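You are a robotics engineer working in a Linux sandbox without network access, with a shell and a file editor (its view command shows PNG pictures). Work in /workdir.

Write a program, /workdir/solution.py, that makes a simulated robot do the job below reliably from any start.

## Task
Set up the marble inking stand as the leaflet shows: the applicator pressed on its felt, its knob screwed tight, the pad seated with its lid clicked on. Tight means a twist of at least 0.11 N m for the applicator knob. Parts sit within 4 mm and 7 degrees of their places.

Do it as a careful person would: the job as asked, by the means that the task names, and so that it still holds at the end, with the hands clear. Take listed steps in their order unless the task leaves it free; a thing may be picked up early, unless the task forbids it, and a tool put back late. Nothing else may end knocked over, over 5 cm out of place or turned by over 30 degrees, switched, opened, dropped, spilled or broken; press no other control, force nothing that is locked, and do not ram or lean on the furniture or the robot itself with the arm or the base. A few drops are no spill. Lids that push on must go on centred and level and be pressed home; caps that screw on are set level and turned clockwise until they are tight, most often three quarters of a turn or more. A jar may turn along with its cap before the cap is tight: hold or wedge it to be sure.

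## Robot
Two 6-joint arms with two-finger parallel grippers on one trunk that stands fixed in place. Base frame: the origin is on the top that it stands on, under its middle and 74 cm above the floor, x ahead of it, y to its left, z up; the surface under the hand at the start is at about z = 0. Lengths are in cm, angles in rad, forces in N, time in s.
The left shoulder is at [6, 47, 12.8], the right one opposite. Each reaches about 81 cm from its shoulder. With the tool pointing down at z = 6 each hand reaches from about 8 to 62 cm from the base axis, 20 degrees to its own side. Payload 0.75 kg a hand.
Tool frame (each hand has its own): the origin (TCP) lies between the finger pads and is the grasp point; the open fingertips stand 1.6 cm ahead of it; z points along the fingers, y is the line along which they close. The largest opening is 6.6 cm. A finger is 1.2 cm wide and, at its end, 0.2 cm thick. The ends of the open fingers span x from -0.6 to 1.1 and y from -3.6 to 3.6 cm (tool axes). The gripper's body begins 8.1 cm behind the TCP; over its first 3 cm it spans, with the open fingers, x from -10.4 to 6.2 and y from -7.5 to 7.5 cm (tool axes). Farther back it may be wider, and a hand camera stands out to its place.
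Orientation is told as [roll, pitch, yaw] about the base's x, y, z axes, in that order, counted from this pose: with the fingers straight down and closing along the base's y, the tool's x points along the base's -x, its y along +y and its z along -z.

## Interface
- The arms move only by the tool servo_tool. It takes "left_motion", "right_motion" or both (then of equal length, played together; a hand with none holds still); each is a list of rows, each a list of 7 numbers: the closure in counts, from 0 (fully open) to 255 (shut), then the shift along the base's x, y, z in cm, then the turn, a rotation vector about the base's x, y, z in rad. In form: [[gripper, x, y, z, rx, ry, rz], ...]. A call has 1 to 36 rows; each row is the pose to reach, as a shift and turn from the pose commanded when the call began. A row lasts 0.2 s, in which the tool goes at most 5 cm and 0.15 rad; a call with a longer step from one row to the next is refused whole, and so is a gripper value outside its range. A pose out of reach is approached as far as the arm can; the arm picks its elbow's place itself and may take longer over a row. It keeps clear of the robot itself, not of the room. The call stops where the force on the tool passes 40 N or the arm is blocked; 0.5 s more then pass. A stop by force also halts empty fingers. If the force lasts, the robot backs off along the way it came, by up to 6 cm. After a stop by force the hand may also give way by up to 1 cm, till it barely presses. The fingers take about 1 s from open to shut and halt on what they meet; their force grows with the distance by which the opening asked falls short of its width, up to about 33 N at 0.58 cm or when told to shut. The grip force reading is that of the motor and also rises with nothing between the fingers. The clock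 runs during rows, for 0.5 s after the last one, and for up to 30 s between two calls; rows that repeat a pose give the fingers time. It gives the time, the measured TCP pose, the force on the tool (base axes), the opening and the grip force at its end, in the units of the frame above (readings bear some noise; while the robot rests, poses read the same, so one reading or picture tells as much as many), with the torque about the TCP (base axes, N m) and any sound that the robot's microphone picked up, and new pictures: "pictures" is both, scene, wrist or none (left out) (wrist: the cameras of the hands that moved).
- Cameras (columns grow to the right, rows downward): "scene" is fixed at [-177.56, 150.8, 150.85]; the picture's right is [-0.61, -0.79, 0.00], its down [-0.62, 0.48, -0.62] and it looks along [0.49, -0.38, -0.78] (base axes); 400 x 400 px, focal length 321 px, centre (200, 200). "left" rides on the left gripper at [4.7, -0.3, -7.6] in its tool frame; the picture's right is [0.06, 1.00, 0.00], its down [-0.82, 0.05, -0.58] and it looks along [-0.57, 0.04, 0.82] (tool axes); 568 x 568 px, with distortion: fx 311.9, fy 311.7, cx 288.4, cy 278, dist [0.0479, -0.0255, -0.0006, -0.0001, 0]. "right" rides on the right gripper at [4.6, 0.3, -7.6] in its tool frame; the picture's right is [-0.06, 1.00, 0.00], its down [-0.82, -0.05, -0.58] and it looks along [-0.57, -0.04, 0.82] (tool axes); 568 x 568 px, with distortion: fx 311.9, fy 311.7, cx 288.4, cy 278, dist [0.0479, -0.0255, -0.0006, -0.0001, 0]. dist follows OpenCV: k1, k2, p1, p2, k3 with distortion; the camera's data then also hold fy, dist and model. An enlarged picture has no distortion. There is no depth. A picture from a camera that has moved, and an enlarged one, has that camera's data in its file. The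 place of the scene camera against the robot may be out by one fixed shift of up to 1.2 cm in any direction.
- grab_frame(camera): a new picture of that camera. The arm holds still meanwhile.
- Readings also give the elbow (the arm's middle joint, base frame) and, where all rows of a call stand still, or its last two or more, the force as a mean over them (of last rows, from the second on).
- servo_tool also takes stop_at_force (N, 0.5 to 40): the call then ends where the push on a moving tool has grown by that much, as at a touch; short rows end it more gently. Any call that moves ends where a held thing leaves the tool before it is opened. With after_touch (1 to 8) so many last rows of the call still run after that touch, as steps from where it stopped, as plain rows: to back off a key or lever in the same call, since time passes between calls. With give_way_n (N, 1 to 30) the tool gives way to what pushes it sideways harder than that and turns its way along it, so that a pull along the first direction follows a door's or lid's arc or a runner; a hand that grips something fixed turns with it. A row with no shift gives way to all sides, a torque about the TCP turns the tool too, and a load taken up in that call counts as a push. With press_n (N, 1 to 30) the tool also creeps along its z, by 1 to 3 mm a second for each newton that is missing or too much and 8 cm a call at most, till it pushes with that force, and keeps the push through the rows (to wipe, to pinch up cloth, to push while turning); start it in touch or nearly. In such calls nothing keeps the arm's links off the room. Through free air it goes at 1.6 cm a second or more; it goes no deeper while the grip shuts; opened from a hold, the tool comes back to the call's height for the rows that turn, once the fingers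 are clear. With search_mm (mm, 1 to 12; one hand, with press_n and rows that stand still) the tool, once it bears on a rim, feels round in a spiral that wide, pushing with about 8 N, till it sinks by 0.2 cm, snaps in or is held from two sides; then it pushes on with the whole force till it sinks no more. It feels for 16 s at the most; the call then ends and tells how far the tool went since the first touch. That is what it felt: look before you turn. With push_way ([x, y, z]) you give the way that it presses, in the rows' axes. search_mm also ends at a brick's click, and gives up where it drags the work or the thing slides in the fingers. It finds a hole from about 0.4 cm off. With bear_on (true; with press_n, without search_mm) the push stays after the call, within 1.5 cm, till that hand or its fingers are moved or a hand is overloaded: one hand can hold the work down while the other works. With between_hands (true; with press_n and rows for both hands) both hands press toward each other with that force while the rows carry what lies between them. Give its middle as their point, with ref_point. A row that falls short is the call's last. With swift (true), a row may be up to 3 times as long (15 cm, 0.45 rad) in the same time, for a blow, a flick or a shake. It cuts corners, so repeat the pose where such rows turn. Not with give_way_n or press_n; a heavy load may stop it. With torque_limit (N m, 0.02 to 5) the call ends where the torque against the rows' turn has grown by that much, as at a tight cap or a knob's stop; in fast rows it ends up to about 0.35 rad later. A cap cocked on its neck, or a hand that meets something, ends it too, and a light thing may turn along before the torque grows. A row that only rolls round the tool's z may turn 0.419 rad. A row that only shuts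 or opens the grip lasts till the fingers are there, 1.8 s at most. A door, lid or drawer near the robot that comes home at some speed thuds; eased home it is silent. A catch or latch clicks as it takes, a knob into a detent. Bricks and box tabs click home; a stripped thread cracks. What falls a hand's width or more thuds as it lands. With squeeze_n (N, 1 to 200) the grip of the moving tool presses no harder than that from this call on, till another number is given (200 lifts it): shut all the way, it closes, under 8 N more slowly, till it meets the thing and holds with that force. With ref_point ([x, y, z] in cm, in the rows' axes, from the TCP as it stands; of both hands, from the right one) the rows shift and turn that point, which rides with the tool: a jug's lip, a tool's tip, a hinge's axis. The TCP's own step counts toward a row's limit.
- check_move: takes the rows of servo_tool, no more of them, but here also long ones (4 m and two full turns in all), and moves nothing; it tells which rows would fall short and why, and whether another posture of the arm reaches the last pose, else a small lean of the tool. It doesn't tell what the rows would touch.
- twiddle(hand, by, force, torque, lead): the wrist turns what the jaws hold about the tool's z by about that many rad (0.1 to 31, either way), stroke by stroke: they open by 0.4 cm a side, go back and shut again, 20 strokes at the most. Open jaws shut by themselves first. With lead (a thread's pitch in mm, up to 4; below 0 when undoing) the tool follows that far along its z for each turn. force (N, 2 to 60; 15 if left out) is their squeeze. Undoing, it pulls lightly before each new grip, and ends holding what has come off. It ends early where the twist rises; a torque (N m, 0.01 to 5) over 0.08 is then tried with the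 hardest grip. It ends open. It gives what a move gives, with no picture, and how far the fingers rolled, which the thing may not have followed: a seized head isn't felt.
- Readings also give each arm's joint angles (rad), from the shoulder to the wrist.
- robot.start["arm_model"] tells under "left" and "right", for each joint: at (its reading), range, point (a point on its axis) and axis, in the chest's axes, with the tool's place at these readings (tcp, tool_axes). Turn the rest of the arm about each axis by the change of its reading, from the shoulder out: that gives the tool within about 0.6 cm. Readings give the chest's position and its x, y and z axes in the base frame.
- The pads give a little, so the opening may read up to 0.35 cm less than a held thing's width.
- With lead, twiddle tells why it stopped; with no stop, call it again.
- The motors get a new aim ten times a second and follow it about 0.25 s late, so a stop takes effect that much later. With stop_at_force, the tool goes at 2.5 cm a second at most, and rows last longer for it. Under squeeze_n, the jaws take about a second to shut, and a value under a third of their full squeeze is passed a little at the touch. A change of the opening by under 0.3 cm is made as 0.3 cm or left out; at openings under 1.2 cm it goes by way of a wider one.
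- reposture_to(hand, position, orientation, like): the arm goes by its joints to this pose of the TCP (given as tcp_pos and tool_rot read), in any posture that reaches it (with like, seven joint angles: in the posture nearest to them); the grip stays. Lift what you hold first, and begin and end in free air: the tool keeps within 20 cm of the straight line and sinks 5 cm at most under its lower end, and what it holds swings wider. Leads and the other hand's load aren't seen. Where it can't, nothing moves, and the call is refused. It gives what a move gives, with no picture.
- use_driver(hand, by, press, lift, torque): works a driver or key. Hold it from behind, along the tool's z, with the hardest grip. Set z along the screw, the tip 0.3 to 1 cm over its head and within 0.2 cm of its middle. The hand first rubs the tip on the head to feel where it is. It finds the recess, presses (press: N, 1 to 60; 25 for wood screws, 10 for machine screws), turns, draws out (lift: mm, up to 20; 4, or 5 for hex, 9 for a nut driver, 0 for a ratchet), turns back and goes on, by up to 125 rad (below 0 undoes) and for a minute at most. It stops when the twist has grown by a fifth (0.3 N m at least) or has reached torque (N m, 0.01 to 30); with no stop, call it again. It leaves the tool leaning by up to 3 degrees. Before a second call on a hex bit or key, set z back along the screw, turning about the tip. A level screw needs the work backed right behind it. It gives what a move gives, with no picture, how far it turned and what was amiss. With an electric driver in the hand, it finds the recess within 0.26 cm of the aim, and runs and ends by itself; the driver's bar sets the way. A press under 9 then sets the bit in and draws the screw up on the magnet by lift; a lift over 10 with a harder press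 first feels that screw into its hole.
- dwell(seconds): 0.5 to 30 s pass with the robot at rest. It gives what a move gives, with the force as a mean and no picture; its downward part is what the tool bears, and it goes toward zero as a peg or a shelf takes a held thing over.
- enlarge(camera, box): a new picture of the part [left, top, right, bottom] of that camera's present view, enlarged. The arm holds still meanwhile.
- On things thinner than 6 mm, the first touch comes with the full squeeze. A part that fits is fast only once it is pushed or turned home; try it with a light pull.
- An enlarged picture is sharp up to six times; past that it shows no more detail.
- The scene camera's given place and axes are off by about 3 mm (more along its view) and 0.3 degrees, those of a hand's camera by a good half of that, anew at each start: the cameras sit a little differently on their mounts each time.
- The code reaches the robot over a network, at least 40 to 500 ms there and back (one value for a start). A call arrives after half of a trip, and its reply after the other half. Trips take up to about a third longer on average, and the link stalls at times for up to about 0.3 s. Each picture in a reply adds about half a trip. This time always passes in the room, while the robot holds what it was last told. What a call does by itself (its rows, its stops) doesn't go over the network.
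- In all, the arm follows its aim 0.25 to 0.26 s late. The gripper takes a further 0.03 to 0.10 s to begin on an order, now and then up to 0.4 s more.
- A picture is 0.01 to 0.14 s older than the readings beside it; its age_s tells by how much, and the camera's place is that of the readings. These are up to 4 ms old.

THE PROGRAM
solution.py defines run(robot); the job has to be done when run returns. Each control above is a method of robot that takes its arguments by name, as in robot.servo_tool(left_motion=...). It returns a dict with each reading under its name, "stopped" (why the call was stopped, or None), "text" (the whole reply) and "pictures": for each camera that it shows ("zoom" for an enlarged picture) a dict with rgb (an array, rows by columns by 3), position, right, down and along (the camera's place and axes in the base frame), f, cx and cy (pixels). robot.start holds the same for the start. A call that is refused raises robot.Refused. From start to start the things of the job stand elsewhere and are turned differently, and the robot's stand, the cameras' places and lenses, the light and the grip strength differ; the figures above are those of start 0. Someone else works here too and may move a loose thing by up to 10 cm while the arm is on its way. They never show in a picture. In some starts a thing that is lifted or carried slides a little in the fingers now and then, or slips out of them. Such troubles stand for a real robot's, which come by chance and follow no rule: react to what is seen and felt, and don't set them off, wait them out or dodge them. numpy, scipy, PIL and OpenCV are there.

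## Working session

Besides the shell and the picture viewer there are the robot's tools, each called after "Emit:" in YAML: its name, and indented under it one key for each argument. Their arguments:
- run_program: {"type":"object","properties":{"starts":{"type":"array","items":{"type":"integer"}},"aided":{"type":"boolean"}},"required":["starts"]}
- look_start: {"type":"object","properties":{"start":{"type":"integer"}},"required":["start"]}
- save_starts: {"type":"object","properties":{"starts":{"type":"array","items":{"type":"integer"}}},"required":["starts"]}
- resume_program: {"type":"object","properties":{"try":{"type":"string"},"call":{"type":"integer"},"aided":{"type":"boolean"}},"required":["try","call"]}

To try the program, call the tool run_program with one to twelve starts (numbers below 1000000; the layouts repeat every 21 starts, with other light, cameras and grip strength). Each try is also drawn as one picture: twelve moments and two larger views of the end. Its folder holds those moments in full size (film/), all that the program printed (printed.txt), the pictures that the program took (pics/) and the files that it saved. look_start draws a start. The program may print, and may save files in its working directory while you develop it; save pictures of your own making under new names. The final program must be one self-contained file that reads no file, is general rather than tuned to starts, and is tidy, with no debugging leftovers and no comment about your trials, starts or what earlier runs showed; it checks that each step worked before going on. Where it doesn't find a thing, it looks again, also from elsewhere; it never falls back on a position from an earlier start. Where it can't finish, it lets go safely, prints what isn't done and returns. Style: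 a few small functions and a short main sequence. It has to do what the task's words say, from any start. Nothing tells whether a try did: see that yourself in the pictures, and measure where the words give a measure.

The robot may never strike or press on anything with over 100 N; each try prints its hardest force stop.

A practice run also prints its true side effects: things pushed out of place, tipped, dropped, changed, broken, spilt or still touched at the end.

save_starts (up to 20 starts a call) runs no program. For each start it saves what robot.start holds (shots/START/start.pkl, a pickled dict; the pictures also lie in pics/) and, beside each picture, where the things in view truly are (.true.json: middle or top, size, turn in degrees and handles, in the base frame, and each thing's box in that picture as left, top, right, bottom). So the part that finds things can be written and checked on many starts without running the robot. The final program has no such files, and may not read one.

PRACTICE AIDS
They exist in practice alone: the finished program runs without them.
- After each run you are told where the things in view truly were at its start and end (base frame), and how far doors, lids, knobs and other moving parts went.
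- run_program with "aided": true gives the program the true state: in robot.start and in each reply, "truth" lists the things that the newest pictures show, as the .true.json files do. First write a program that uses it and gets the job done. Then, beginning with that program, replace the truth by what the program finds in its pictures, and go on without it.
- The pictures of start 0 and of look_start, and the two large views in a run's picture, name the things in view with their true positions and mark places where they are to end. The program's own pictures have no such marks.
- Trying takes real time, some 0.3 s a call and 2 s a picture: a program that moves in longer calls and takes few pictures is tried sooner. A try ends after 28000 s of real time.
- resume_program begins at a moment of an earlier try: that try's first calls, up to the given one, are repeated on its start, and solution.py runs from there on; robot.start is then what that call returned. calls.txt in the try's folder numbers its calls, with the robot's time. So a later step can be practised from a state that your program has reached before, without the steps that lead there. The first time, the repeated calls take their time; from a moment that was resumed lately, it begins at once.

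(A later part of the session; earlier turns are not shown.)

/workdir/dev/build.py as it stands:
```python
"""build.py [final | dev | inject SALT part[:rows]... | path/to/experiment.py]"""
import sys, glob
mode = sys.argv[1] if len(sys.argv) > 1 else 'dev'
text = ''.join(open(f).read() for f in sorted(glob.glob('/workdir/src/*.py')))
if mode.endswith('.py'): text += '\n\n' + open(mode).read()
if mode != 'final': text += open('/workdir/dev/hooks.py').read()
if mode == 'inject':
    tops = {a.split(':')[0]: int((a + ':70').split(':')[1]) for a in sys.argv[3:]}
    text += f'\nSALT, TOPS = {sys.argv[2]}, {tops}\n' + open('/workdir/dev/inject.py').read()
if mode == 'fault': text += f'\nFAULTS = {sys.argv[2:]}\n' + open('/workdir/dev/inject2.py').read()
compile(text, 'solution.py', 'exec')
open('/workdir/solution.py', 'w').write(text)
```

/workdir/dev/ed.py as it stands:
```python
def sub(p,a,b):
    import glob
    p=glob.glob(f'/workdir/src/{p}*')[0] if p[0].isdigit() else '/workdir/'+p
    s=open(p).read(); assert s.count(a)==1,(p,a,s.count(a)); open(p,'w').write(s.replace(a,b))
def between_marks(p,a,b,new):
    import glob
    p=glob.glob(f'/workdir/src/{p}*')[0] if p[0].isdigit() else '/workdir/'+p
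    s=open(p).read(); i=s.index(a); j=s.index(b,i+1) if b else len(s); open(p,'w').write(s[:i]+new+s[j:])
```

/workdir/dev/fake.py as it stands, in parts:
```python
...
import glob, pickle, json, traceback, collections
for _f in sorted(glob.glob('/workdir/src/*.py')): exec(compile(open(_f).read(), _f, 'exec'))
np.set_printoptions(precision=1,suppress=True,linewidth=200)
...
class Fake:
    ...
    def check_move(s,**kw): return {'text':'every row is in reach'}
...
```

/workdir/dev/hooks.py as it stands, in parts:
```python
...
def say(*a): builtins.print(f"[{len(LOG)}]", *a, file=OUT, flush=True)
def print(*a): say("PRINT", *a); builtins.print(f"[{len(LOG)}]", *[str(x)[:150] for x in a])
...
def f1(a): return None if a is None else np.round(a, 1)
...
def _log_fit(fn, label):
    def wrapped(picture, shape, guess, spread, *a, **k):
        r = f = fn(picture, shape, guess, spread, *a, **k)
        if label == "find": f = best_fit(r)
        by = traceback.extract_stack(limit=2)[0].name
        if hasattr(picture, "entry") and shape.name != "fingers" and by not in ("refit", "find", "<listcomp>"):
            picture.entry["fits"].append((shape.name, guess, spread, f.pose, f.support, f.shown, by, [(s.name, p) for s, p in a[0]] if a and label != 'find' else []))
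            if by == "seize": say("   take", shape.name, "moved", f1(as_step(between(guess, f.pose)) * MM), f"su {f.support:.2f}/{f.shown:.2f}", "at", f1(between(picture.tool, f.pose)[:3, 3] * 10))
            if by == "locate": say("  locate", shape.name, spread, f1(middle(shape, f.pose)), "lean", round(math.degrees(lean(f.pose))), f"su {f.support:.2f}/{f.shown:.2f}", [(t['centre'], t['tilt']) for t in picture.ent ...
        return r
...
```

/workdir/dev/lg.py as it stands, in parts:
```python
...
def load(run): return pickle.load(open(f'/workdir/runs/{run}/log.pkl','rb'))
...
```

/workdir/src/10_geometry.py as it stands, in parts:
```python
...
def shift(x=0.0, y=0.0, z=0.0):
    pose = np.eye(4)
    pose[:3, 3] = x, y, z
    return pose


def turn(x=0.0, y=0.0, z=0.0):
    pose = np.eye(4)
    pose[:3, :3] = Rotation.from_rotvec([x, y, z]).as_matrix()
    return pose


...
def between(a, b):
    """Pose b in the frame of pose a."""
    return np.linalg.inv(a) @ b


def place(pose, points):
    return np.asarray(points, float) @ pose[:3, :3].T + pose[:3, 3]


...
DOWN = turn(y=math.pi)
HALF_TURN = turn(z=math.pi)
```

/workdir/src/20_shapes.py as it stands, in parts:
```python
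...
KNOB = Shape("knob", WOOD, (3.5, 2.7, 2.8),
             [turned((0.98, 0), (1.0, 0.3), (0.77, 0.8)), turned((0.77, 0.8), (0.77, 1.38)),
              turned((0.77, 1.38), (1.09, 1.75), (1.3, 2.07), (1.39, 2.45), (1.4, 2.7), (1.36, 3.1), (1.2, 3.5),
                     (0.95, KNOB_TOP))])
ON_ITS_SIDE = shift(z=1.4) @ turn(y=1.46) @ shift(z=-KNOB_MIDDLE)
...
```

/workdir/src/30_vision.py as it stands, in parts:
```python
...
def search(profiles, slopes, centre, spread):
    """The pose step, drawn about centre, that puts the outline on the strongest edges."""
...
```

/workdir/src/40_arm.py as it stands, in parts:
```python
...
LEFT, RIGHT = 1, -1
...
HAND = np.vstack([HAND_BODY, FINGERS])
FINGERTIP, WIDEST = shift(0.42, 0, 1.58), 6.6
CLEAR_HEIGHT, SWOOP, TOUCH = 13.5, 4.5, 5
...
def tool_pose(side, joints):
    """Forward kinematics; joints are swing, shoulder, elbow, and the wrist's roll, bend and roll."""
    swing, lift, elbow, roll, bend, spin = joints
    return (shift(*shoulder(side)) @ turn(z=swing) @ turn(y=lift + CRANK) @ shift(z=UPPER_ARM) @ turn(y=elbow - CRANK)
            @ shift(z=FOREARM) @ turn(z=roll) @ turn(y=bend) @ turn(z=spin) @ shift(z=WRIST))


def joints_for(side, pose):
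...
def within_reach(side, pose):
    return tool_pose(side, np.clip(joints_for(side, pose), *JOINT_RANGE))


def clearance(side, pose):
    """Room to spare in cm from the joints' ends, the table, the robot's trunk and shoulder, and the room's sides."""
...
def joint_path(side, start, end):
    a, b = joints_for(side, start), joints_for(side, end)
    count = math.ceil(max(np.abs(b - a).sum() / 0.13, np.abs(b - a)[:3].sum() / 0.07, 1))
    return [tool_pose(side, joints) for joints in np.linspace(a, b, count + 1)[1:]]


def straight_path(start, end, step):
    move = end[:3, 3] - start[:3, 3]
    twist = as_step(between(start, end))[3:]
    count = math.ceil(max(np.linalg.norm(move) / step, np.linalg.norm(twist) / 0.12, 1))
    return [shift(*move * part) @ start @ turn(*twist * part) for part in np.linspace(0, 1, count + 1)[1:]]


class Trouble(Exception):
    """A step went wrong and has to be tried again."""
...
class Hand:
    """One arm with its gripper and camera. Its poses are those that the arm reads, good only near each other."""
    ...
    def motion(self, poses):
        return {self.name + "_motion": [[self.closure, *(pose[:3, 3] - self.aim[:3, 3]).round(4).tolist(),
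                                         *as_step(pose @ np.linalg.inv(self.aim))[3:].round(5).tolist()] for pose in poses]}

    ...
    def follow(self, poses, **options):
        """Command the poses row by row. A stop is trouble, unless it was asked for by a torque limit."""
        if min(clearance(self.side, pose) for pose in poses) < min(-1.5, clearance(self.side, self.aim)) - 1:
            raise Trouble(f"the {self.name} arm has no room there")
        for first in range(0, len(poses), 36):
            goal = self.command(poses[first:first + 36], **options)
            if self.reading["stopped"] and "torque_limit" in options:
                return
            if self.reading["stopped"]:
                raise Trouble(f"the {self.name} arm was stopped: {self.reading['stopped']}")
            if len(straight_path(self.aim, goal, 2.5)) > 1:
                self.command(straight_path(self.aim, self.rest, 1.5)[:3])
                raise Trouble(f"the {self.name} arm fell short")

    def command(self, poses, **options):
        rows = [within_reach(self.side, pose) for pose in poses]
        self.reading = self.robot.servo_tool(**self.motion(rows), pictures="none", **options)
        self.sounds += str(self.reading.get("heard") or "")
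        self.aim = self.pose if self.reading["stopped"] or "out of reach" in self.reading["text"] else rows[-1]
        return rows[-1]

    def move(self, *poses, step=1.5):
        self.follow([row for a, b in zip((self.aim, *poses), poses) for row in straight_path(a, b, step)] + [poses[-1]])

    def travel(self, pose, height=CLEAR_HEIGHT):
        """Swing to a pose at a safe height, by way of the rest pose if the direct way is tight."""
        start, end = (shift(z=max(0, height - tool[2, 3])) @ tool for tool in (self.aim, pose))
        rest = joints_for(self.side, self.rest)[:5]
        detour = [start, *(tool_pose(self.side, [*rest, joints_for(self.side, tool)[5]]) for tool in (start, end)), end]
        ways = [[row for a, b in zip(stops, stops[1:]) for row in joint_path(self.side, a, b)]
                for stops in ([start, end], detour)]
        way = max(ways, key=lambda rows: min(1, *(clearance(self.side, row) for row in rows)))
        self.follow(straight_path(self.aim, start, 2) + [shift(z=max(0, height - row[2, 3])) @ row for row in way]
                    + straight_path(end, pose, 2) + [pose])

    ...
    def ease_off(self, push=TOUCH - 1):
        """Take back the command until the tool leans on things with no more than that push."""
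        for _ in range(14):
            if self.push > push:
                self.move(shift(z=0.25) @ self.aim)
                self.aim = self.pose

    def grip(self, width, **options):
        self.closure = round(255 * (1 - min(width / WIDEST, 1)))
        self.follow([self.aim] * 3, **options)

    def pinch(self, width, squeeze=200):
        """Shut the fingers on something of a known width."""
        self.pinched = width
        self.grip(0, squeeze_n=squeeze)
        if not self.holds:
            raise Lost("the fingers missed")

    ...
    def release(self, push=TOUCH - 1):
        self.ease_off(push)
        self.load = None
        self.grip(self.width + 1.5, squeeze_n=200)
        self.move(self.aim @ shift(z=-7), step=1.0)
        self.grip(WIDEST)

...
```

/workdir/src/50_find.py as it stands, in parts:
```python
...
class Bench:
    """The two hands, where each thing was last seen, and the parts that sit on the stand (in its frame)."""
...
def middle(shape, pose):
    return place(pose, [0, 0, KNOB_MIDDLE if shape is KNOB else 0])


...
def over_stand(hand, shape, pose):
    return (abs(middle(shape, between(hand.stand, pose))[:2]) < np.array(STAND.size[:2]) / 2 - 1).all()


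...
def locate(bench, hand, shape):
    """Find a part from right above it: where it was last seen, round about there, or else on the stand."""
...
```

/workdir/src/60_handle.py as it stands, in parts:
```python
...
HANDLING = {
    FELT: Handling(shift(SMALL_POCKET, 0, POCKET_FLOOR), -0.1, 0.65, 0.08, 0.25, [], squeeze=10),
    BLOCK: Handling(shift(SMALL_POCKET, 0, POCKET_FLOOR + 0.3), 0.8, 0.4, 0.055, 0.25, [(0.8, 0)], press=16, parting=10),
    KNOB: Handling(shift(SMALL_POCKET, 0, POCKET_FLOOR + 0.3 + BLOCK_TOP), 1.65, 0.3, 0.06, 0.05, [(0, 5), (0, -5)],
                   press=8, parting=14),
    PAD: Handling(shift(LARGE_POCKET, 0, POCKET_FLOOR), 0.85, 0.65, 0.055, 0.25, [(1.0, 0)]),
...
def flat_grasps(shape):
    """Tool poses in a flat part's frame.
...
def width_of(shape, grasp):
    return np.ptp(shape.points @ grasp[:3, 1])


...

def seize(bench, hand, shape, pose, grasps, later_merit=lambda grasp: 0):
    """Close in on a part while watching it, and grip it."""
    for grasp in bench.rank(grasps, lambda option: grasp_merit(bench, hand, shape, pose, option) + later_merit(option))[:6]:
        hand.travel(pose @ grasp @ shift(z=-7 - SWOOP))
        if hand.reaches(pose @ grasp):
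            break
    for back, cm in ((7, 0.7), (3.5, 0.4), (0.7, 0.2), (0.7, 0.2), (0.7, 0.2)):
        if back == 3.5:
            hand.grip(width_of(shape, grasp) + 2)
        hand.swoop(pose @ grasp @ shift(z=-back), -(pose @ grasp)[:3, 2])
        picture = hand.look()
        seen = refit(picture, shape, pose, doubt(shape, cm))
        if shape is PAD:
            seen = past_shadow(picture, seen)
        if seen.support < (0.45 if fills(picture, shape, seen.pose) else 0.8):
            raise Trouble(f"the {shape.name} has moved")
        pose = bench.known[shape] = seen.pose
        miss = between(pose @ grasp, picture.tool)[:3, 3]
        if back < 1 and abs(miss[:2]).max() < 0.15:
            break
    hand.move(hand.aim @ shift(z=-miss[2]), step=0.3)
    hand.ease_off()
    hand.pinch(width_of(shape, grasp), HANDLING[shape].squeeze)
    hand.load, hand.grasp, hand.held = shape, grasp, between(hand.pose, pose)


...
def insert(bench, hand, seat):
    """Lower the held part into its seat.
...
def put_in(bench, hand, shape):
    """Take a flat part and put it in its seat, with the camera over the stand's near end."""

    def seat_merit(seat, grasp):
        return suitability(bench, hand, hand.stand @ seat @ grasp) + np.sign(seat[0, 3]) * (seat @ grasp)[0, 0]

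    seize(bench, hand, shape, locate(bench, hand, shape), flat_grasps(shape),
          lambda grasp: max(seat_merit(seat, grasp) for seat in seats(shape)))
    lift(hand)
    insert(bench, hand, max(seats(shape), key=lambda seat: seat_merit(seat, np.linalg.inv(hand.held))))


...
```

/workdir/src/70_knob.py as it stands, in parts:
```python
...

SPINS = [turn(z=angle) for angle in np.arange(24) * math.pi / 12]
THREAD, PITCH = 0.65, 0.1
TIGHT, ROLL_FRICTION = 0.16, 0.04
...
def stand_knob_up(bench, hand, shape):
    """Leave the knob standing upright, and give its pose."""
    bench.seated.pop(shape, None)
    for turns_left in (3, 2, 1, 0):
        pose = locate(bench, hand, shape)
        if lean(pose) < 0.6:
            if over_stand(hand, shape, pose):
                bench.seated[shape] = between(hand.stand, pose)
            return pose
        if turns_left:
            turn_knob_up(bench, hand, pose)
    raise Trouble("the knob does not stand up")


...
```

View /workdir/runs/080_start514/film.png

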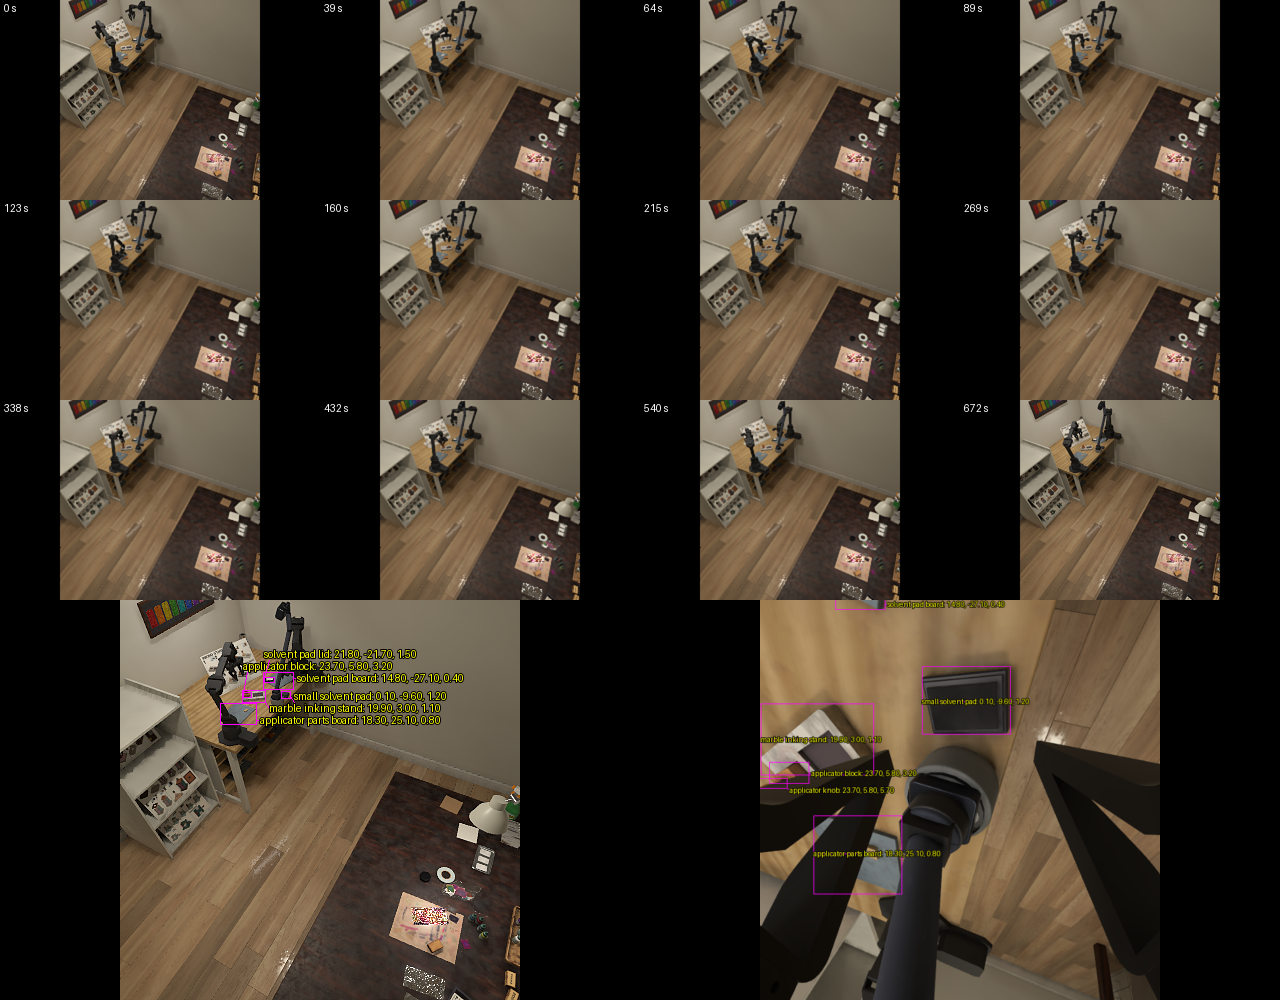

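```bash
cd /workdir
cat > dev/probe.py <<'E'
def run(robot):
    hand = Hand(robot, RIGHT)
    hand.travel(shift(12, -25, 16) @ DOWN)
    rng, data = np.random.default_rng(1), []
    while len(data) < 330:
        az, z, yaw = rng.uniform(-2.3, 0.2), rng.choice([1.8, 1.8, 1.8, 3, 7, 13]), rng.uniform(-math.pi, math.pi)
        tilt, way = rng.choice([0, 0.3, 0.5, 0.8]) * rng.uniform(0.7, 1), rng.uniform(-math.pi, math.pi)
        R = turn(tilt * math.cos(way), tilt * math.sin(way)) @ turn(z=yaw) @ DOWN
        far, near = (shift(r * math.cos(az), r * math.sin(az), z) @ R for r in (22, 2))
        if clearance(RIGHT, far) < 1.5 or not np.allclose(within_reach(RIGHT, near), near, atol=0.05): continue
        path = joint_path(RIGHT, hand.aim, far)
        rows = path[::-3][::-1] + [near]
        try: text = robot.check_move(**hand.motion(rows))["text"]
        except robot.Refused as e: text = "REFUSED " + str(e)
        data.append((far, near, len(rows), text))
    pickle.dump(data, open("probe.pkl", "wb"))
E
python3 dev/build.py dev/probe.py
```

```text
(no output)
```

Emit:
run_program:
  starts: [514]
  aided: true

```text
start 514: the program ran to its end; ended at 93 s after 331 calls; force stops 0; side effects: none; picture: runs/081_start514/film.png
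truly, at the start (base frame, cm): marble inking stand middle [19.9, 3.0, 1.1], turned -143.0 degrees; applicator block middle [6.6, 23.8, 1.9], turned 46.0 degrees; small solvent pad middle [4.5, -15.2, 1.6], turned -167.0 degrees; solvent pad lid middle [21.8, -21.7, 1.5], turned -145.0 degrees; craft foil roll middle [68.0, -53.0, 7.5], turned 90.0 degrees; solvent pad board middle [14.8, -27.1, 0.4], turned -104.0 degrees; applicator parts board middle [18.3, 25.1, 0.8], turned -89.0 degrees; inking leaflet middle [47.0, -8.8, 13.3], turned -106.0 degrees
truly, at the end (base frame, cm): marble inking stand middle [19.9, 3.0, 1.1], turned -143.0 degrees; applicator block middle [6.6, 23.8, 1.9], turned 46.0 degrees; small solvent pad middle [4.5, -15.2, 1.6], turned -167.0 degrees; solvent pad lid middle [21.8, -21.7, 1.5], turned -145.0 degrees; solvent pad board middle [14.8, -27.1, 0.4], turned -104.0 degrees; applicator parts board middle [18.3, 25.1, 0.8], turned -89.0 degrees; inking leaflet middle [47.0, -8.8, 13.3], turned -106.0 degrees
```

```bash
cd /workdir; cat dev/fake.py | head -70; cat > /tmp/a.py <<'E'
import pickle,re,collections,glob,numpy as np
exec(''.join(open(f).read() for f in sorted(glob.glob('/workdir/src/*.py'))))
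D=pickle.load(open('/workdir/runs/081_start514/probe.pkl','rb'))
print(collections.Counter(re.sub(r'[\d.]+','#',d[3])[:200] for d in D).most_common(8))
E
python3 /tmp/a.py
```

```text
"""Offline planning test: perfect arm and vision. fake.py [layouts | rN for N random ones]"""
import sys; sys.path.insert(0,'/workdir/dev')
import glob, pickle, json, traceback, collections
for _f in sorted(glob.glob('/workdir/src/*.py')): exec(compile(open(_f).read(), _f, 'exec'))
np.set_printoptions(precision=1,suppress=True,linewidth=200)
NAMES={'white blending felt':FELT,'applicator block':BLOCK,'applicator knob':KNOB,'small solvent pad':PAD,'solvent pad lid':LID,'marble inking stand':STAND}
def layout(s):
    try: return pickle.load(open(f'/tmp/lay{s}.pkl','rb'))
    except FileNotFoundError: pass
    T={}
    run=f'009_start{s}' if s<10 and s!=2 else f'010_start{s}'
    for e in pickle.load(open(f'/workdir/runs/{run}/log.pkl','rb')):
        for t in e.get('truth',[]): T[t['name']]=t
    pickle.dump(T,open(f'/tmp/lay{s}.pkl','wb')); return T
def truth_pose(t,flip=0):
    T=shift(*t['centre'])@turn(z=math.radians(t['yaw'])+flip*math.pi)
    if 'knob' in t['name']: T=T@turn(y=math.radians(t['tilt']))
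    return T@shift(z=-t['size'][2]/2)
class Refused(Exception): pass
class Fake:
    Refused=Refused
    def __init__(s,W,start):
        s.W,s.start=W,start; s.r={k:v for k,v in start.items() if k!='pictures'}; s.r.update(stopped=None,text='')
        s.cmd={}; s.H={}; s.held={}; s.calls=0; s.rows=0; s.worst=collections.defaultdict(lambda:9); s.gaps=collections.defaultdict(lambda:9); s.turned=0; s.notes=[]; s.strokes=0
        for n in ('left','right'):
            T=shift(*start[n+'_tcp_pos']); T[:3,:3]=Rotation.from_euler('xyz',start[n+'_tool_rot']).as_matrix(); s.cmd[n]=T@DOWN
    def check_move(s,**kw): return {'text':'every row is in reach'}
    def servo_tool(s,pictures=None,**kw):
        n='left' if 'left_motion' in kw else 'right'; side=1 if n=='left' else -1; T0=prev=s.cmd[n]; s.calls+=1
        st=[f.name for f in traceback.extract_stack()]; by=next(x for x in st[::-1] if x not in('servo_tool','follow','command','move','travel','swoop','grip','pinch','release','carry','ease_off','<listcomp>'))
        who=getattr(s,'step','')+':'+by+('/travel' if 'travel' in st else '/carry' if 'carry' in st else '')
        if 'carry' in st and n in s.held: s.H[s.step]=s.H.get(s.step,[])+[place(T0@s.held[n][1],s.held[n][0].points)[:,2].min()+r[3] for r in kw[n+'_motion']]
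        for row in kw[n+'_motion']:
            T=T0.copy(); T[:3,3]+=row[1:4]; T[:3,:3]=Rotation.from_rotvec(row[4:]).as_matrix()@T0[:3,:3]; s.rows+=1
            d=as_step(between(prev,T))
            if np.linalg.norm(d[:3])>5 or np.linalg.norm(d[3:])>(0.15 if np.linalg.norm(d[3:5])>1e-3 else 0.419): raise Refused(f'step {d} in {who}')
            if abs(joints_for(side,T)-joints_for(side,prev)).max()>0.6: s.notes.append('jump in '+who)
            s.worst[who]=min(s.worst[who],clearance(side,T)); prev=T
            if s.leaf is not None:
                B=place(T,HAND_BODY[:,:3]); c,nr=s.leaf; u=(B[:,:2]-c)@[-nr[1],nr[0]]
                g=np.hypot(np.maximum(abs(u)-21,0),np.maximum(((c-B[:,:2])@nr-9.65+0.5*B[:,2])*0.89,0)); g=np.hypot(g,np.maximum(B[:,2]-26.5,0))-HAND_BODY[:,3]
                s.gaps[who+'>leaf']=min(s.gaps[who+'>leaf'],g.min()-2.3)
            for sh,P in s.W.items():
                if sh is not s.held.get(n,(None,))[0] and sh.name!=getattr(s,'step','') and sh is not FELT and T[2,3]<18:
                    s.gaps[who+'>'+sh.name]=min(s.gaps[who+'>'+sh.name],gap_to(sh,P,T))
        s.cmd[n]=T; r=dict(s.r); c=row[0]; w=WIDEST*(1-c/255); r['stopped']=None; r['heard']='snap' if 'press_n' in kw and s.step=='lid' else None
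        if c==255:
            if n not in s.held:
                sh=min((x for x in s.W if x is not STAND and x.name==s.step),key=lambda x:np.linalg.norm(middle(x,s.W[x])-place(T@FINGERTIP,[0,0,0])))
                s.held[n]=(sh,between(T,s.W[sh])); s.notes.append(f'{sh.name[0]}{n[0].upper()}{round(math.degrees(lean(T@DOWN)))}')
            sh,rel=s.held[n]; s.W[sh]=T@rel; w=width_of(sh,np.linalg.inv(rel))
        elif n in s.held:
            sh,rel=s.held.pop(n)
            if sh is FELT: s.W[sh]=s.W[STAND]@HANDLING[FELT].seat
            if sh is KNOB and np.linalg.norm(between(s.W[STAND]@HANDLING[KNOB].seat,s.W[sh])[:2,3])<1: s.notes.pop() if s.strokes>1 else 0
        tw=0
        if 'torque_limit' in kw: s.turned+=as_step(between(T0,T))[5]%(2*math.pi); s.strokes+=1
        if s.turned>6.5*2*math.pi: tw=0.25
        r[n+'_tcp_pos']=T[:3,3].tolist(); r[n+'_tool_rot']=Rotation.from_matrix((T@DOWN)[:3,:3]).as_euler('xyz').tolist()
        r[n+'_gripper_width']=w; r[n+'_wrist_force']=[0,0,kw.get('press_n',2.4)]; r[n+'_moment']=-tw*T[:3,2]; s.r=r
        return r
class Pic: pass
def _look(h): p=Pic(); p.tool=h.pose; return p
right_end_up=lambda *a:True; stud_is_bare=lambda *a:True
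Hand.look=_look; Hand.calibrate=lambda h:setattr(h,'table',0)
def _fit(p,sh,guess,*a,**k):
    P=ROBOT.W[sh]
    if sh is KNOB and lean(P)>0.6: 
        ax=P[:3,2]; y=np.cross(UP,ax); y/=np.linalg.norm(y); P=P.copy(); P[:3,0]=np.cross(y,ax); P[:3,1]=y
    elif sh is KNOB: P=P@turn(z=as_step(between(P,guess))[5]) if lean(guess)<0.6 else P
[("right hand would fall short: row # (row #: the arm would meet the robot's body; short by # cm and # rad; no clear posture reaches the last pose from here)", 227), ('right hand would fall short: row #, #, # (row #: joint # at its end (# is at the shoulder); short by # cm and # rad; no clear posture reaches the last pose from here)', 19), ('right hand would fall short: row #, # (row #: joint # at its end (# is at the shoulder); short by # cm and # rad; no clear posture reaches the last pose from here)', 16), ('right hand would fall short: row #, #, #, #, #, # (row #: joint # at its end (# is at the shoulder); short by # cm and # rad; no clear posture reaches the last pose from here)', 13), ('right hand would fall short: row #, #, #, #, # (row #: joint # at its end (# is at the shoulder); short by # cm and # rad; no clear posture reaches the last pose from here)', 12), ('right hand would fall short: row #, #, #, # (row #: joint # at its end (# is at the shoulder); short by # cm and # rad; no clear posture reaches the last pose from here)', 10), ("right hand would fall short: row # (row #: the arm would meet the robot's body; short by # cm and # rad; no clear posture reaches the last pose from here; it does with the tool turned by [#, #, #] rad", 6), ('right hand would fall short: row #, #, #, #, #, #, # (row #: joint # at its end (# is at the shoulder); short by # cm and # rad; no clear posture reaches the last pose from here)', 5)]
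```

```bash
cd /workdir; cat > /tmp/a.py <<'E'
import pickle,re,collections,glob,numpy as np
exec(''.join(open(f).read() for f in sorted(glob.glob('/workdir/src/*.py'))))
np.set_printoptions(precision=1,suppress=True,linewidth=200)
D=pickle.load(open('/workdir/runs/081_start514/probe.pkl','rb'))
B=[]
for far,near,n,t in D:
    m=re.search(r"fall short: row (\d+) \(row \d+: the arm would meet the robot's body; short by ([\d.]+) cm and ([\d.]+)",t)
    if m and int(m[1])==n:
        d=float(m[2]); u=(far-near)[:3,3]/20; B.append((shift(*u*d)@near,d))
pickle.dump(B,open('/tmp/B.pkl','wb'))
print(len(B), 'short', np.percentile([d for _,d in B],[0,5,25,50,75,95,100]), collections.Counter(round(d,1) for _,d in B).most_common(8))
c=np.array([clearance(RIGHT,p) for p,_ in B]); print('clearance at boundary',np.percentile(c,[0,5,25,50,75,95,100]))
for z in (1.8,3,7,13):
    k=[i for i,(p,_) in enumerate(B) if abs(p[2,3]-z)<0.1]; print(z,len(k),np.percentile(c[k],[0,25,50,75,100]),'r',np.percentile([np.hypot(*B[i][0][:2,3]) for i in k],[0,25,50,75,100]))
E
python3 /tmp/a.py
```

```text
240 short [ 0.5  3.2  5.8  7.5  8.9 12.5 16.4] [(8.5, 8), (6.9, 7), (8.7, 6), (6.1, 6), (7.1, 6), (8.0, 6), (7.0, 6), (7.2, 5)]
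clearance at boundary [-5.5 -3.6 -1.9 -1.  -0.1  1.   2.5]
1.8 104 [-5.5 -1.2 -0.5  0.1  1.5] r [ 5.2  9.  10.2 11.4 15.9]
3 45 [-3.4 -1.5 -0.8 -0.3  1.3] r [ 5.8  9.3 10.4 12.1 15.9]
7 50 [-4.1 -2.4 -1.6 -1.1  1. ] r [ 3.8  6.8  8.2  9.6 12.5]
13 41 [-5.5 -3.  -2.  -0.5  2.5] r [ 2.5  5.3  6.5  8.8 18.4]
```

```bash
cd /workdir; cat > /tmp/a.py <<'E'
import pickle,re,collections,glob,numpy as np
from scipy.optimize import least_squares
exec(''.join(open(f).read() for f in sorted(glob.glob('/workdir/src/*.py'))))
np.set_printoptions(precision=1,suppress=True,linewidth=200)
B=[p for p,d in pickle.load(open('/tmp/B.pkl','rb')) if d<19]
P=np.array(B)
def dist(balls,cyl):
    c=np.einsum('nij,kj->nki',P[:,:3,:3],balls[:,:3])+P[:,None,:3,3]
    out=[]
    for top,radius in cyl:
        s,a=np.hypot(c[...,0],c[...,1])-radius,c[...,2]-top
        out.append(np.hypot(np.maximum(s,0),np.maximum(a,0))+np.minimum(np.maximum(s,a),0)-balls[:,3])
    return np.array(out)
d=dist(HAND,[(9,5),(200,3)]); m=d.min(axis=(0,2)); k=d.transpose(1,0,2).reshape(len(P),-1).argmin(1)
for kk in np.unique(k): print('foot' if kk<12 else 'pole',HAND[kk%12],(k==kk).sum(),np.percentile(m[k==kk],[0,25,50,75,100]))
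def model(x):
    b=[[x[0],0,x[1],x[2]],[x[3],0,x[4],x[5]],[0,0,x[6],x[7]],[0,0,-22,x[8]]]
    for i in (9,13,17,21): b+=[[x[i],s*x[i+1],x[i+2],x[i+3]] for s in (1,-1)]
    return np.array(b),[(x[25],x[26]),(200,x[27]),(x[28],x[29])]
x0=np.array([-8,-12.5,3.2,4.7,-7.8,1.9,-15,4.5,4.5,0,6,-9.5,2.2,.4,2.6,.3,.8,.2,3.3,-1.8,1.5,0,3.9,-4.5,2.3,9,5,3,3,5])
rng=np.random.default_rng(0); R=[]
for t in range(25):
    r=least_squares(lambda x:np.r_[dist(*model(x)).min(axis=(0,2)),0.05*(x-x0)],x0+rng.normal(size=30)*1.0,loss='soft_l1',f_scale=0.3); R.append(r)
for r in sorted(R,key=lambda r:r.cost)[:3]:
    print(round(r.cost,1),np.percentile(r.fun[:len(P)],[0,5,25,50,75,95,100]),r.x)
D=pickle.load(open('/workdir/runs/081_start514/probe.pkl','rb'))
print([ (n,t[28:110]) for far,near,n,t in D if 'at its end' in t][:5])
E
python3 /tmp/a.py
```

```text
foot [ -8.    0.  -12.5   3.2] 3 [-1.2 -1.2 -1.2 -1.1 -1. ]
foot [ 4.7  0.  -7.8  1.9] 16 [-2.1 -1.8 -1.5 -1.2 -0.1]
foot [ 0.   6.  -9.5  2.2] 14 [-1.6 -1.2 -0.7 -0.4 -0. ]
foot [ 0.  -6.  -9.5  2.2] 4 [-1.3 -1.1 -0.9 -0.4  0.2]
foot [ 0.4 -2.6  0.3  0.8] 6 [-0.9  0.3  0.9  1.4  1.5]
foot [ 0.2 -3.3 -1.8  1.5] 3 [0.  0.5 1.  1.  1. ]
foot [ 0.  -3.9 -4.5  2.3] 21 [-1.1 -0.2 -0.   0.2  0.8]
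foot [0.4 2.6 0.3 0.8] 8 [-1.1 -1.  -0.4  0.7  1.2]
foot [ 0.2  3.3 -1.8  1.5] 7 [-1.6 -1.3 -0.9 -0.2  1.3]
foot [ 0.   3.9 -4.5  2.3] 33 [-1.5 -0.4  0.   0.2  0.8]
pole [ -8.    0.  -12.5   3.2] 51 [-5.5 -2.1 -1.3 -0.6  2.5]
pole [ 4.7  0.  -7.8  1.9] 11 [-3.8 -3.2 -2.5 -1.3 -0.3]
pole [ 0.   6.  -9.5  2.2] 26 [-4.4 -2.6 -1.9 -1.2  0.3]
pole [ 0.  -6.  -9.5  2.2] 9 [-2.8 -2.1 -1.7 -0.8 -0.3]
pole [  0.    0.  -15.    4.5] 4 [-4.5 -4.3 -3.9 -3.2 -1.7]
pole [  0.    0.  -22.    4.5] 14 [-5.5 -3.3 -2.9 -2.2 -1.1]
pole [ 0.  -3.9 -4.5  2.3] 2 [-3.3 -3.  -2.6 -2.2 -1.8]
pole [0.4 2.6 0.3 0.8] 2 [-1.8 -1.2 -0.6 -0.   0.5]
pole [ 0.2  3.3 -1.8  1.5] 1 [1. 1. 1. 1. 1.]
pole [ 0.   3.9 -4.5  2.3] 5 [-3.  -2.8 -2.  -0.   1.1]
21.5 [-2.1 -1.2 -0.3  0.   0.2  1.1  2.9] [-10.1  -6.4  -1.2   8.1  -6.2  -1.6 -15.    0.    0.    0.2   5.3  -5.6  -0.1 -18.3   6.4  -1.2  -2.    0.2  -3.8  -0.5   0.1  -5.8   5.   -3.5  -2.2   7.3   6.7   3.7  -3.4   9.3]
22.1 [-2.  -0.9 -0.2 -0.   0.2  1.8  4. ] [-10.  -10.9   2.3   5.3  -7.8   0.9 -17.2   2.4   2.4   2.3   8.7 -12.5   0.5   0.2   3.2   1.9   0.1  -0.2   3.5  -1.4   1.3  -0.1   3.5  -4.3   3.1   8.6   3.7   0.9   3.6   5.7]
22.5 [-1.9 -0.8 -0.2 -0.   0.2  1.7  3.8] [-10.  -11.3   3.5   5.2  -8.1   2.  -14.9   2.6   2.2  -1.2   7.3  -8.9   1.9   0.2   3.3   1.7   1.3  -0.1   5.9  -0.6   0.5  -0.1   3.5  -4.3   4.2   8.1   2.6  -0.3   3.2   4.6]
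[(15, ' row 12, 13, 14, 15 (row 12: joint 6 at its end (1 is at the shoulder); short by 0'), (15, ' row 11, 12, 13, 14, 15 (row 11: joint 6 at its end (1 is at the shoulder); short '), (14, ' row 10, 11, 12, 13, 14 (row 10: joint 6 at its end (1 is at the shoulder); short '), (17, ' row 11, 12, 13, 14, 15, 16, 17 (row 11: joint 6 at its end (1 is at the shoulder)'), (16, ' row 11, 12, 13, 14, 15, 16 (row 11: joint 6 at its end (1 is at the shoulder); sh')]
```

```bash
cd /workdir; cp -r src old/src_080; sed -n 70,140p dev/fake.py; python3 dev/fake.py 2>&1 | tail -25 | cut -c1-230 > /tmp/fake_before.txt; cat /tmp/fake_before.txt
```

```text
    elif sh is KNOB: P=P@turn(z=as_step(between(P,guess))[5]) if lean(guess)<0.6 else P
    elif sh is not STAND and P[:3,0]@guess[:3,0]<0: P=P@HALF_TURN
    return Fit(P,1,1)
def _held_fit(p,sh,guess,*a,**k):
    return Fit(guess,1,1) if any(h[0] is sh for h in ROBOT.held.values()) else _fit(p,sh,guess)
fit=refit=_held_fit; find=lambda p,sh,*a:[_fit(p,sh,ROBOT.W[sh])]; fills=lambda *a:True
_survey=survey; spot=lambda p,sh,*a:(1,shift(*middle(sh,ROBOT.W[sh])[:2],1.7)@turn(z=heading(ROBOT.W[sh])))
_persist=persist
def persist(robot,bench,shape,step): robot.step=shape.name; return _persist(robot,bench,shape,step)
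def random_layout(k):
    r=np.random.default_rng(k); s=k%20; W={NAMES[n]:truth_pose(t,r.integers(2)) for n,t in layout(s).items() if n in NAMES}
    W[STAND]=shift(r.uniform(16.5,24),r.uniform(-4.5,4.5))@turn(z=r.uniform(0,6.3))
    for sh in W:
        if sh is not STAND:
            m=middle(sh,W[sh]); W[sh]=shift(*m[:2])@shift(*r.uniform(-1.5,1.5,2))@turn(z=r.uniform(0,6.3))@shift(*-m[:2])@W[sh]
    return s,W
if __name__=='__main__':
    a=sys.argv[1:]; V='v' in a; a=[x for x in a if x!='v']
    jobs=[('r',k) for k in range(*map(int,a[0][1:].split('-')))] if a and a[0][0]=='r' else [('l',int(x)) for x in a or range(20)]
    for kind,k in jobs:
        s,W=random_layout(k) if kind=='r' else (k,{NAMES[n]:truth_pose(t) for n,t in layout(k).items() if n in NAMES})
        ROBOT=Fake(W,pickle.load(open(f'/workdir/shots/{s}/start.pkl','rb'))); msgs=[]
        t=layout(s)['inking leaflet']; c=np.array(t['centre'][:2]); y=math.radians(t['yaw']); nr=np.array([-math.sin(y),math.cos(y)]); ROBOT.leaf=(c,nr*np.sign(nr@c))
        import builtins; print=lambda *x:msgs.append(' '.join(map(str,x)))
        run(ROBOT); print=builtins.print
        print(k,ROBOT.calls,ROBOT.rows,'st',ROBOT.strokes,' '.join(dict.fromkeys(ROBOT.notes)),'H',' '.join(f'{np.mean(v):.0f}/{max(v):.0f}' for v in ROBOT.H.values()),{w:round(float(v),1) for w,v in ROBOT.worst.items() if v<0.3},{w:round(float(v),1) for w,v in ROBOT.gaps.items() if v<-0.3},[m[:110] for m in msgs if 'set up' not in m][:3],flush=True)
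0 433 3886 st 0 fL0 kL14 kL28 bL9 bL0 H 5/7 5/14 5/9 {} {'block:press>stand': -0.9} ['block: the block did not go home', 'block: the block did not go home', 'block: the block did not go home']
1 404 3569 st 0 fL0 kL36 bL0 H 5/7 5/11 4/8 {} {'block:press>stand': -0.9} ['block: the block did not go home', 'block: the block did not go home', 'block: the block did not go home']
2 418 3470 st 0 fL0 kL0 kL28 bL0 bL9 H 5/7 5/14 5/9 {} {'block:press>stand': -0.9} ['block: the block did not go home', 'block: the block did not go home', 'block: the block did not go home']
3 411 3283 st 0 fL0 kL23 kL28 bL0 bL9 H 5/7 5/14 5/8 {} {'block:press>stand': -0.9} ['block: the block did not go home', 'block: the block did not go home', 'block: the block did not go home']
4 415 3418 st 0 fL0 kL32 kL28 bL0 bL9 H 5/7 6/14 5/9 {} {'block:press>stand': -0.9} ['block: the block did not go home', 'block: the block did not go home', 'block: the block did not go home']
5 420 3538 st 0 fL0 kL34 bL0 H 5/7 6/13 4/8 {} {'block:press>stand': -0.9} ['block: the block did not go home', 'block: the block did not go home', 'block: the block did not go home']
6 415 3426 st 0 fL0 kL14 kL28 bL0 bL9 H 5/7 6/14 5/8 {} {'block:press>stand': -0.9} ['block: the block did not go home', 'block: the block did not go home', 'block: the block did not go home']
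7 389 2875 st 0 fL0 kL34 bL0 H 5/7 6/11 5/8 {} {'block:press>stand': -0.9} ['block: the block did not go home', 'block: the block did not go home', 'block: the block did not go home']
8 410 3196 st 0 fL0 kL14 kL28 bL0 H 5/7 6/14 5/9 {} {'block:press>stand': -0.9} ['block: the block did not go home', 'block: the block did not go home', 'block: the block did not go home']
9 438 4119 st 0 fR0 kR11 kR28 bR0 H 5/7 5/14 5/9 {} {'block:press>stand': -0.9} ['block: the block did not go home', 'block: the block did not go home', 'block: the block did not go home']
10 434 3687 st 0 fL0 kL23 kL28 bL9 bL17 H 5/7 5/13 4/8 {} {'block:press>stand': -1.1} ['block: the block did not go home', 'block: the block did not go home', 'block: the block did not go home']
11 408 3409 st 0 fL0 kL34 bL0 H 5/7 6/11 4/8 {} {'block:press>stand': -0.9} ['block: the block did not go home', 'block: the block did not go home', 'block: the block did not go home']
12 400 3134 st 0 fL0 kL36 bL0 H 5/7 6/11 5/8 {} {'block:press>stand': -0.9} ['block: the block did not go home', 'block: the block did not go home', 'block: the block did not go home']
13 391 3091 st 0 fL0 kL34 bL0 bL9 H 5/7 6/11 5/9 {} {'block:press>stand': -0.9} ['block: the block did not go home', 'block: the block did not go home', 'block: the block did not go home']
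14 395 3115 st 0 fL0 kL34 bL0 H 5/7 6/11 5/9 {} {'block:press>stand': -0.9} ['block: the block did not go home', 'block: the block did not go home', 'block: the block did not go home']
15 441 4055 st 0 fL0 kL11 kL28 bL0 H 5/7 6/14 4/8 {} {'block:press>stand': -0.9} ['block: the block did not go home', 'block: the block did not go home', 'block: the block did not go home']
16 400 3356 st 0 fL0 kL36 bL0 H 6/7 6/11 5/8 {} {'block:press>stand': -0.9} ['block: the block did not go home', 'block: the block did not go home', 'block: the block did not go home']
17 432 3914 st 0 fL0 kL0 kL28 bL0 bL9 H 5/7 6/14 5/8 {} {'block:press>stand': -0.9} ['block: the block did not go home', 'block: the block did not go home', 'block: the block did not go home']
18 440 3887 st 0 fL0 kL14 kL28 bL0 H 5/7 5/14 4/8 {} {'block:press>stand': -0.9} ['block: the block did not go home', 'block: the block did not go home', 'block: the block did not go home']
19 400 3275 st 0 fL0 kL34 bL0 H 5/7 6/11 5/8 {} {'block:press>stand': -0.9} ['block: the block did not go home', 'block: the block did not go home', 'block: the block did not go home']
```

```bash
cd /workdir; python3 - <<'E'
import sys; sys.path.insert(0,'/workdir/dev')
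from ed import *
sub('dev/fake.py', "right_end_up=lambda *a:True;", "press=lambda *a:None; past_shadow=lambda p,s:s; right_end_up=lambda *a:True;")
E
(python3 dev/fake.py > /tmp/fake_before.txt 2>&1 &  python3 dev/fake.py r0-25 > /tmp/fake_before_r.txt 2>&1; wait)
cat > /tmp/a.py <<'E'
import sys; sys.path.insert(0,'/workdir/dev')
from ed import *
sub('40', '''                self.command(straight_path(self.aim, self.rest, 1.5)[:3])
''', '''                ways_out = [shift(x, y, 2) @ self.aim for x, y in product((0, -3, 3), repeat=2)]
                self.command(straight_path(self.aim, max(ways_out, key=lambda pose: clearance(self.side, pose)), 1.5))
''')
between_marks('40', '    def travel(', '        self.follow(straight_path(self.aim, start, 2) + [shift', '''    def travel(self, pose, height=CLEAR_HEIGHT):
        """Swing to a pose at a safe height, with the arm drawn in on the way if the direct way is tight."""
        start, end = (shift(z=max(0, height - tool[2, 3])) @ tool for tool in (self.aim, pose))
        drawn_in = [tool_pose(self.side, [swing, *joints_for(self.side, self.rest)[1:5], spin])
                    for swing, *_, spin in (joints_for(self.side, start), joints_for(self.side, end))]
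        ways = [[row for a, b in zip(stops, stops[1:]) for row in joint_path(self.side, a, b)]
                for stops in ([start, end], [start, *drawn_in, end])]
        way = min(ways, key=lambda rows: sum(0.02 + max(0, 1 - clearance(self.side, row)) ** 2 for row in rows))
''')
between_marks('60', 'def seize(', '    for grasp in bench.rank', '''def close_in(bench, hand, shape, pose, grasps, later_merit=lambda grasp: 0):
    """Bring the open hand to the best of some grasps while watching the part; gives that grasp and the part's pose."""
''')
sub('60', '''    hand.ease_off()
    hand.pinch(width_of(shape, grasp), HANDLING[shape].squeeze)
    hand.load, hand.grasp, hand.held = shape, grasp, between(hand.pose, pose)
''', '''    return grasp, pose


def seize(bench, hand, shape, *choices):
    hand.grasp, pose = close_in(bench, hand, shape, *choices)
    hand.ease_off()
    hand.pinch(width_of(shape, hand.grasp), HANDLING[shape].squeeze)
    hand.load, hand.held = shape, between(hand.pose, pose)


def locate_in_reach(bench, hand, shape):
    """Find a part; if it lies too near the trunk to be gripped, first slide it out with the fingertips on its top."""
    pose = locate(bench, hand, shape)
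    x, y, _ = middle(shape, pose)
    if math.hypot(x, y) > 11 or over_stand(hand, shape, pose):
        return pose
    top = shift(x, y, place(pose, shape.points)[:, 2].min() + shape.size[2] + 0.5) @ turn(z=math.atan2(y, max(x, 1)))
    close_in(bench, hand, shape, pose, [between(pose, top @ turn(y=pitch) @ spin @ DOWN @ np.linalg.inv(FINGERTIP))
                                        for pitch, spin in product((0.2, 0.4), SPINS[::3])])
    hand.grip(2)
    outward = shift(*6 * top[:3, 0])
    hand.follow([hand.aim] * 10 + straight_path(hand.aim, outward @ hand.aim, 0.4), press_n=3, push_way=[0, 0, -1])
    bench.known[shape] = outward @ pose
    hand.release()
    return locate(bench, hand, shape)
''')
sub('60', 'seize(bench, hand, shape, locate(bench, hand, shape), flat_grasps(shape),', 'seize(bench, hand, shape, locate_in_reach(bench, hand, shape), flat_grasps(shape),')
sub('70', 'pose = locate(bench, hand, shape)', 'pose = locate_in_reach(bench, hand, shape)')
sub('70', 'SPINS = [turn(z=angle) for angle in np.arange(24) * math.pi / 12]\n', '')
sub('10', 'HALF_TURN = turn(z=math.pi)\n', 'HALF_TURN = turn(z=math.pi)\nSPINS = [turn(z=angle) for angle in np.arange(24) * math.pi / 12]\n')
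sub('dev/hooks.py', 'if by == "seize": say', 'if by == "close_in": say')
E
python3 /tmp/a.py
(python3 dev/fake.py > /tmp/fake_after.txt 2>&1 &  python3 dev/fake.py r0-25 > /tmp/fake_after_r.txt 2>&1; wait)
for k in "" _r; do paste -d'\n' /tmp/fake_before$k.txt /tmp/fake_after$k.txt | sed 's/ st .* H [0-9/ ]*/ /' | cut -c1-200 | paste - - | awk -F'\t' '{print $1 "  ==>  " $2}'; done
```

```text
0 191 2423 {} {} []  ==>  0 191 2423 {} {} []
1 170 2097 {} {} []  ==>  1 170 2084 {} {} []
2 191 2385 {} {} []  ==>  2 190 2357 {} {} []
3 187 2277 {} {} []  ==>  3 187 2277 {} {} []
4 188 2292 {} {} []  ==>  4 188 2292 {} {} []
5 175 2176 {} {} []  ==>  5 175 2176 {} {} []
6 191 2376 {} {} []  ==>  6 191 2362 {} {} []
7 184 2190 {} {} []  ==>  7 184 2190 {} {} []
8 191 2348 {} {} []  ==>  8 190 2299 {} {} []
9 204 2536 {} {} []  ==>  9 204 2536 {} {} []
10 191 2354 {} {} []  ==>  10 190 2317 {} {} []
11 174 2187 {} {} []  ==>  11 174 2187 {} {} []
12 170 2121 {} {} []  ==>  12 169 2080 {} {} []
13 171 2091 {} {} []  ==>  13 171 2091 {} {} []
14 174 2173 {} {} []  ==>  14 174 2157 {} {} []
15 191 2442 {} {} []  ==>  15 191 2442 {} {} []
16 175 2260 {} {} []  ==>  16 174 2229 {} {} []
17 188 2304 {} {} []  ==>  17 188 2285 {} {} []
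18 192 2364 {} {} []  ==>  18 191 2348 {} {} []
19 171 2075 {} {} []  ==>  19 171 2075 {} {} []
0 210 2551 {} {} []  ==>  0 210 2518 {} {} []
1 191 2262 {} {} []  ==>  1 191 2262 {} {} []
2 168 2087 {'pad:seize/travel': 0.2, 'pad:seize': 0.2} {} []  ==>  2 167 2055 {'pad:close_in/travel': 0.2, 'pad:close_in': 0.2} {} []
3 172 2179 {} {} []  ==>  3 172 2179 {} {} []
4 175 2171 {'knob:seize': -0.4, 'knob:lift': -0.4, 'knob:set_down/carry': -0.3} {} []  ==>  4 175 2171 {'knob:close_in': -0.4, 'knob:seize': -0.4, 'knob:lift': -0.4, 'knob:set_down/carry': -0.3} {} []
5 195 2470 {} {} []  ==>  5 193 2407 {} {} []
6 193 2425 {} {} []  ==>  6 191 2374 {} {} []
7 177 2220 {'knob:seize': -0.1, 'knob:lift': -0.1, 'knob:set_down/carry': -0.1} {} []  ==>  7 177 2220 {'knob:close_in': -0.1, 'knob:seize': -0.1, 'knob:lift': -0.1, 'knob:set_down/carry': -0.1} {} []
8 191 2389 {} {} []  ==>  8 191 2360 {} {} []
9 192 2371 {} {} []  ==>  9 192 2371 {} {} []
10 203 2547 {} {} []  ==>  10 203 2514 {} {} []
11 191 2304 {} {} []  ==>  11 191 2285 {} {} []
12 194 2500 {} {} []  ==>  12 193 2461 {} {} []
13 254 3642 {} {} ['lid: the lid is not to be found', 'lid: the lid is not to be found', 'lid: the lid is not to be found']  ==>  13 253 3621 {} {} ['lid: the lid is not to be found', 'lid: the lid is not to be found', 'lid: the lid is not to be found']
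14 172 2135 {} {} []  ==>  14 172 2118 {} {} []
15 186 2275 {} {} []  ==>  15 186 2275 {} {} []
16 180 2276 {'pad:seize/travel': 0.2, 'pad:seize': 0.2} {} []  ==>  16 179 2237 {'pad:close_in/travel': 0.2, 'pad:close_in': 0.2} {} []
17 190 2358 {} {} []  ==>  17 190 2358 {} {} []
18 191 2372 {} {} []  ==>  18 191 2372 {} {} []
19 171 2125 {} {} []  ==>  19 171 2106 {} {} []
20 176 2306 {} {} []  ==>  20 175 2289 {} {} []
21 189 2263 {} {} []  ==>  21 189 2263 {} {} []
22 191 2407 {} {} []  ==>  22 189 2356 {} {} []
23 191 2396 {} {} []  ==>  23 189 2331 {} {} []
24 188 2300 {} {} []  ==>  24 188 2300 {} {} []
```

```bash
cd /workdir; cat > dev/trunk.py <<'E'
"""each part is first set down beside the trunk"""
_lift0, PUT = lift, []
def lift(hand):
    _lift0(hand)
    shape, bench = hand.load, BENCH[0]
    if shape in PUT: return
    PUT.append(shape)
    rng = np.random.default_rng(int(hand.robot.start["pictures"]["scene"]["rgb"].sum()) + len(PUT))
    az = hand.side * rng.uniform(0.9, 1.55)
    r = 5.3 + shape.size[0] / 2 + 0.6 + (shape is KNOB) * 0.7
    was = hand.pose @ hand.held
    base = ON_ITS_SIDE if shape is KNOB else np.eye(4)
    goals = [shift(r * math.cos(az), r * math.sin(az), 0) @ spin @ base for spin in SPINS]
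    goal = max(goals, key=lambda g: min(clearance(hand.side, shift(z=h) @ g @ np.linalg.inv(hand.held)) for h in (0, 6)))
    tool = goal @ np.linalg.inv(hand.held)
    say("TRUNK", shape.name, f1(goal[:2, 3]), round(clearance(hand.side, tool), 1))
    hand.travel(shift(z=5) @ tool)
    for h in (3, 2, 1.5, 1, 0.5, 0, -0.5, -1):
        if hand.push < 6: hand.move(shift(z=h) @ tool)
    hand.release()
    bench.known[shape] = goal
    raise Trouble("set down by the trunk")
BENCH, _init = [], Bench.__init__
def _init2(self, robot): _init(self, robot); BENCH.append(self)
Bench.__init__ = _init2
_lir = locate_in_reach
E
python3 dev/build.py dev
```

```text
(no output)
```

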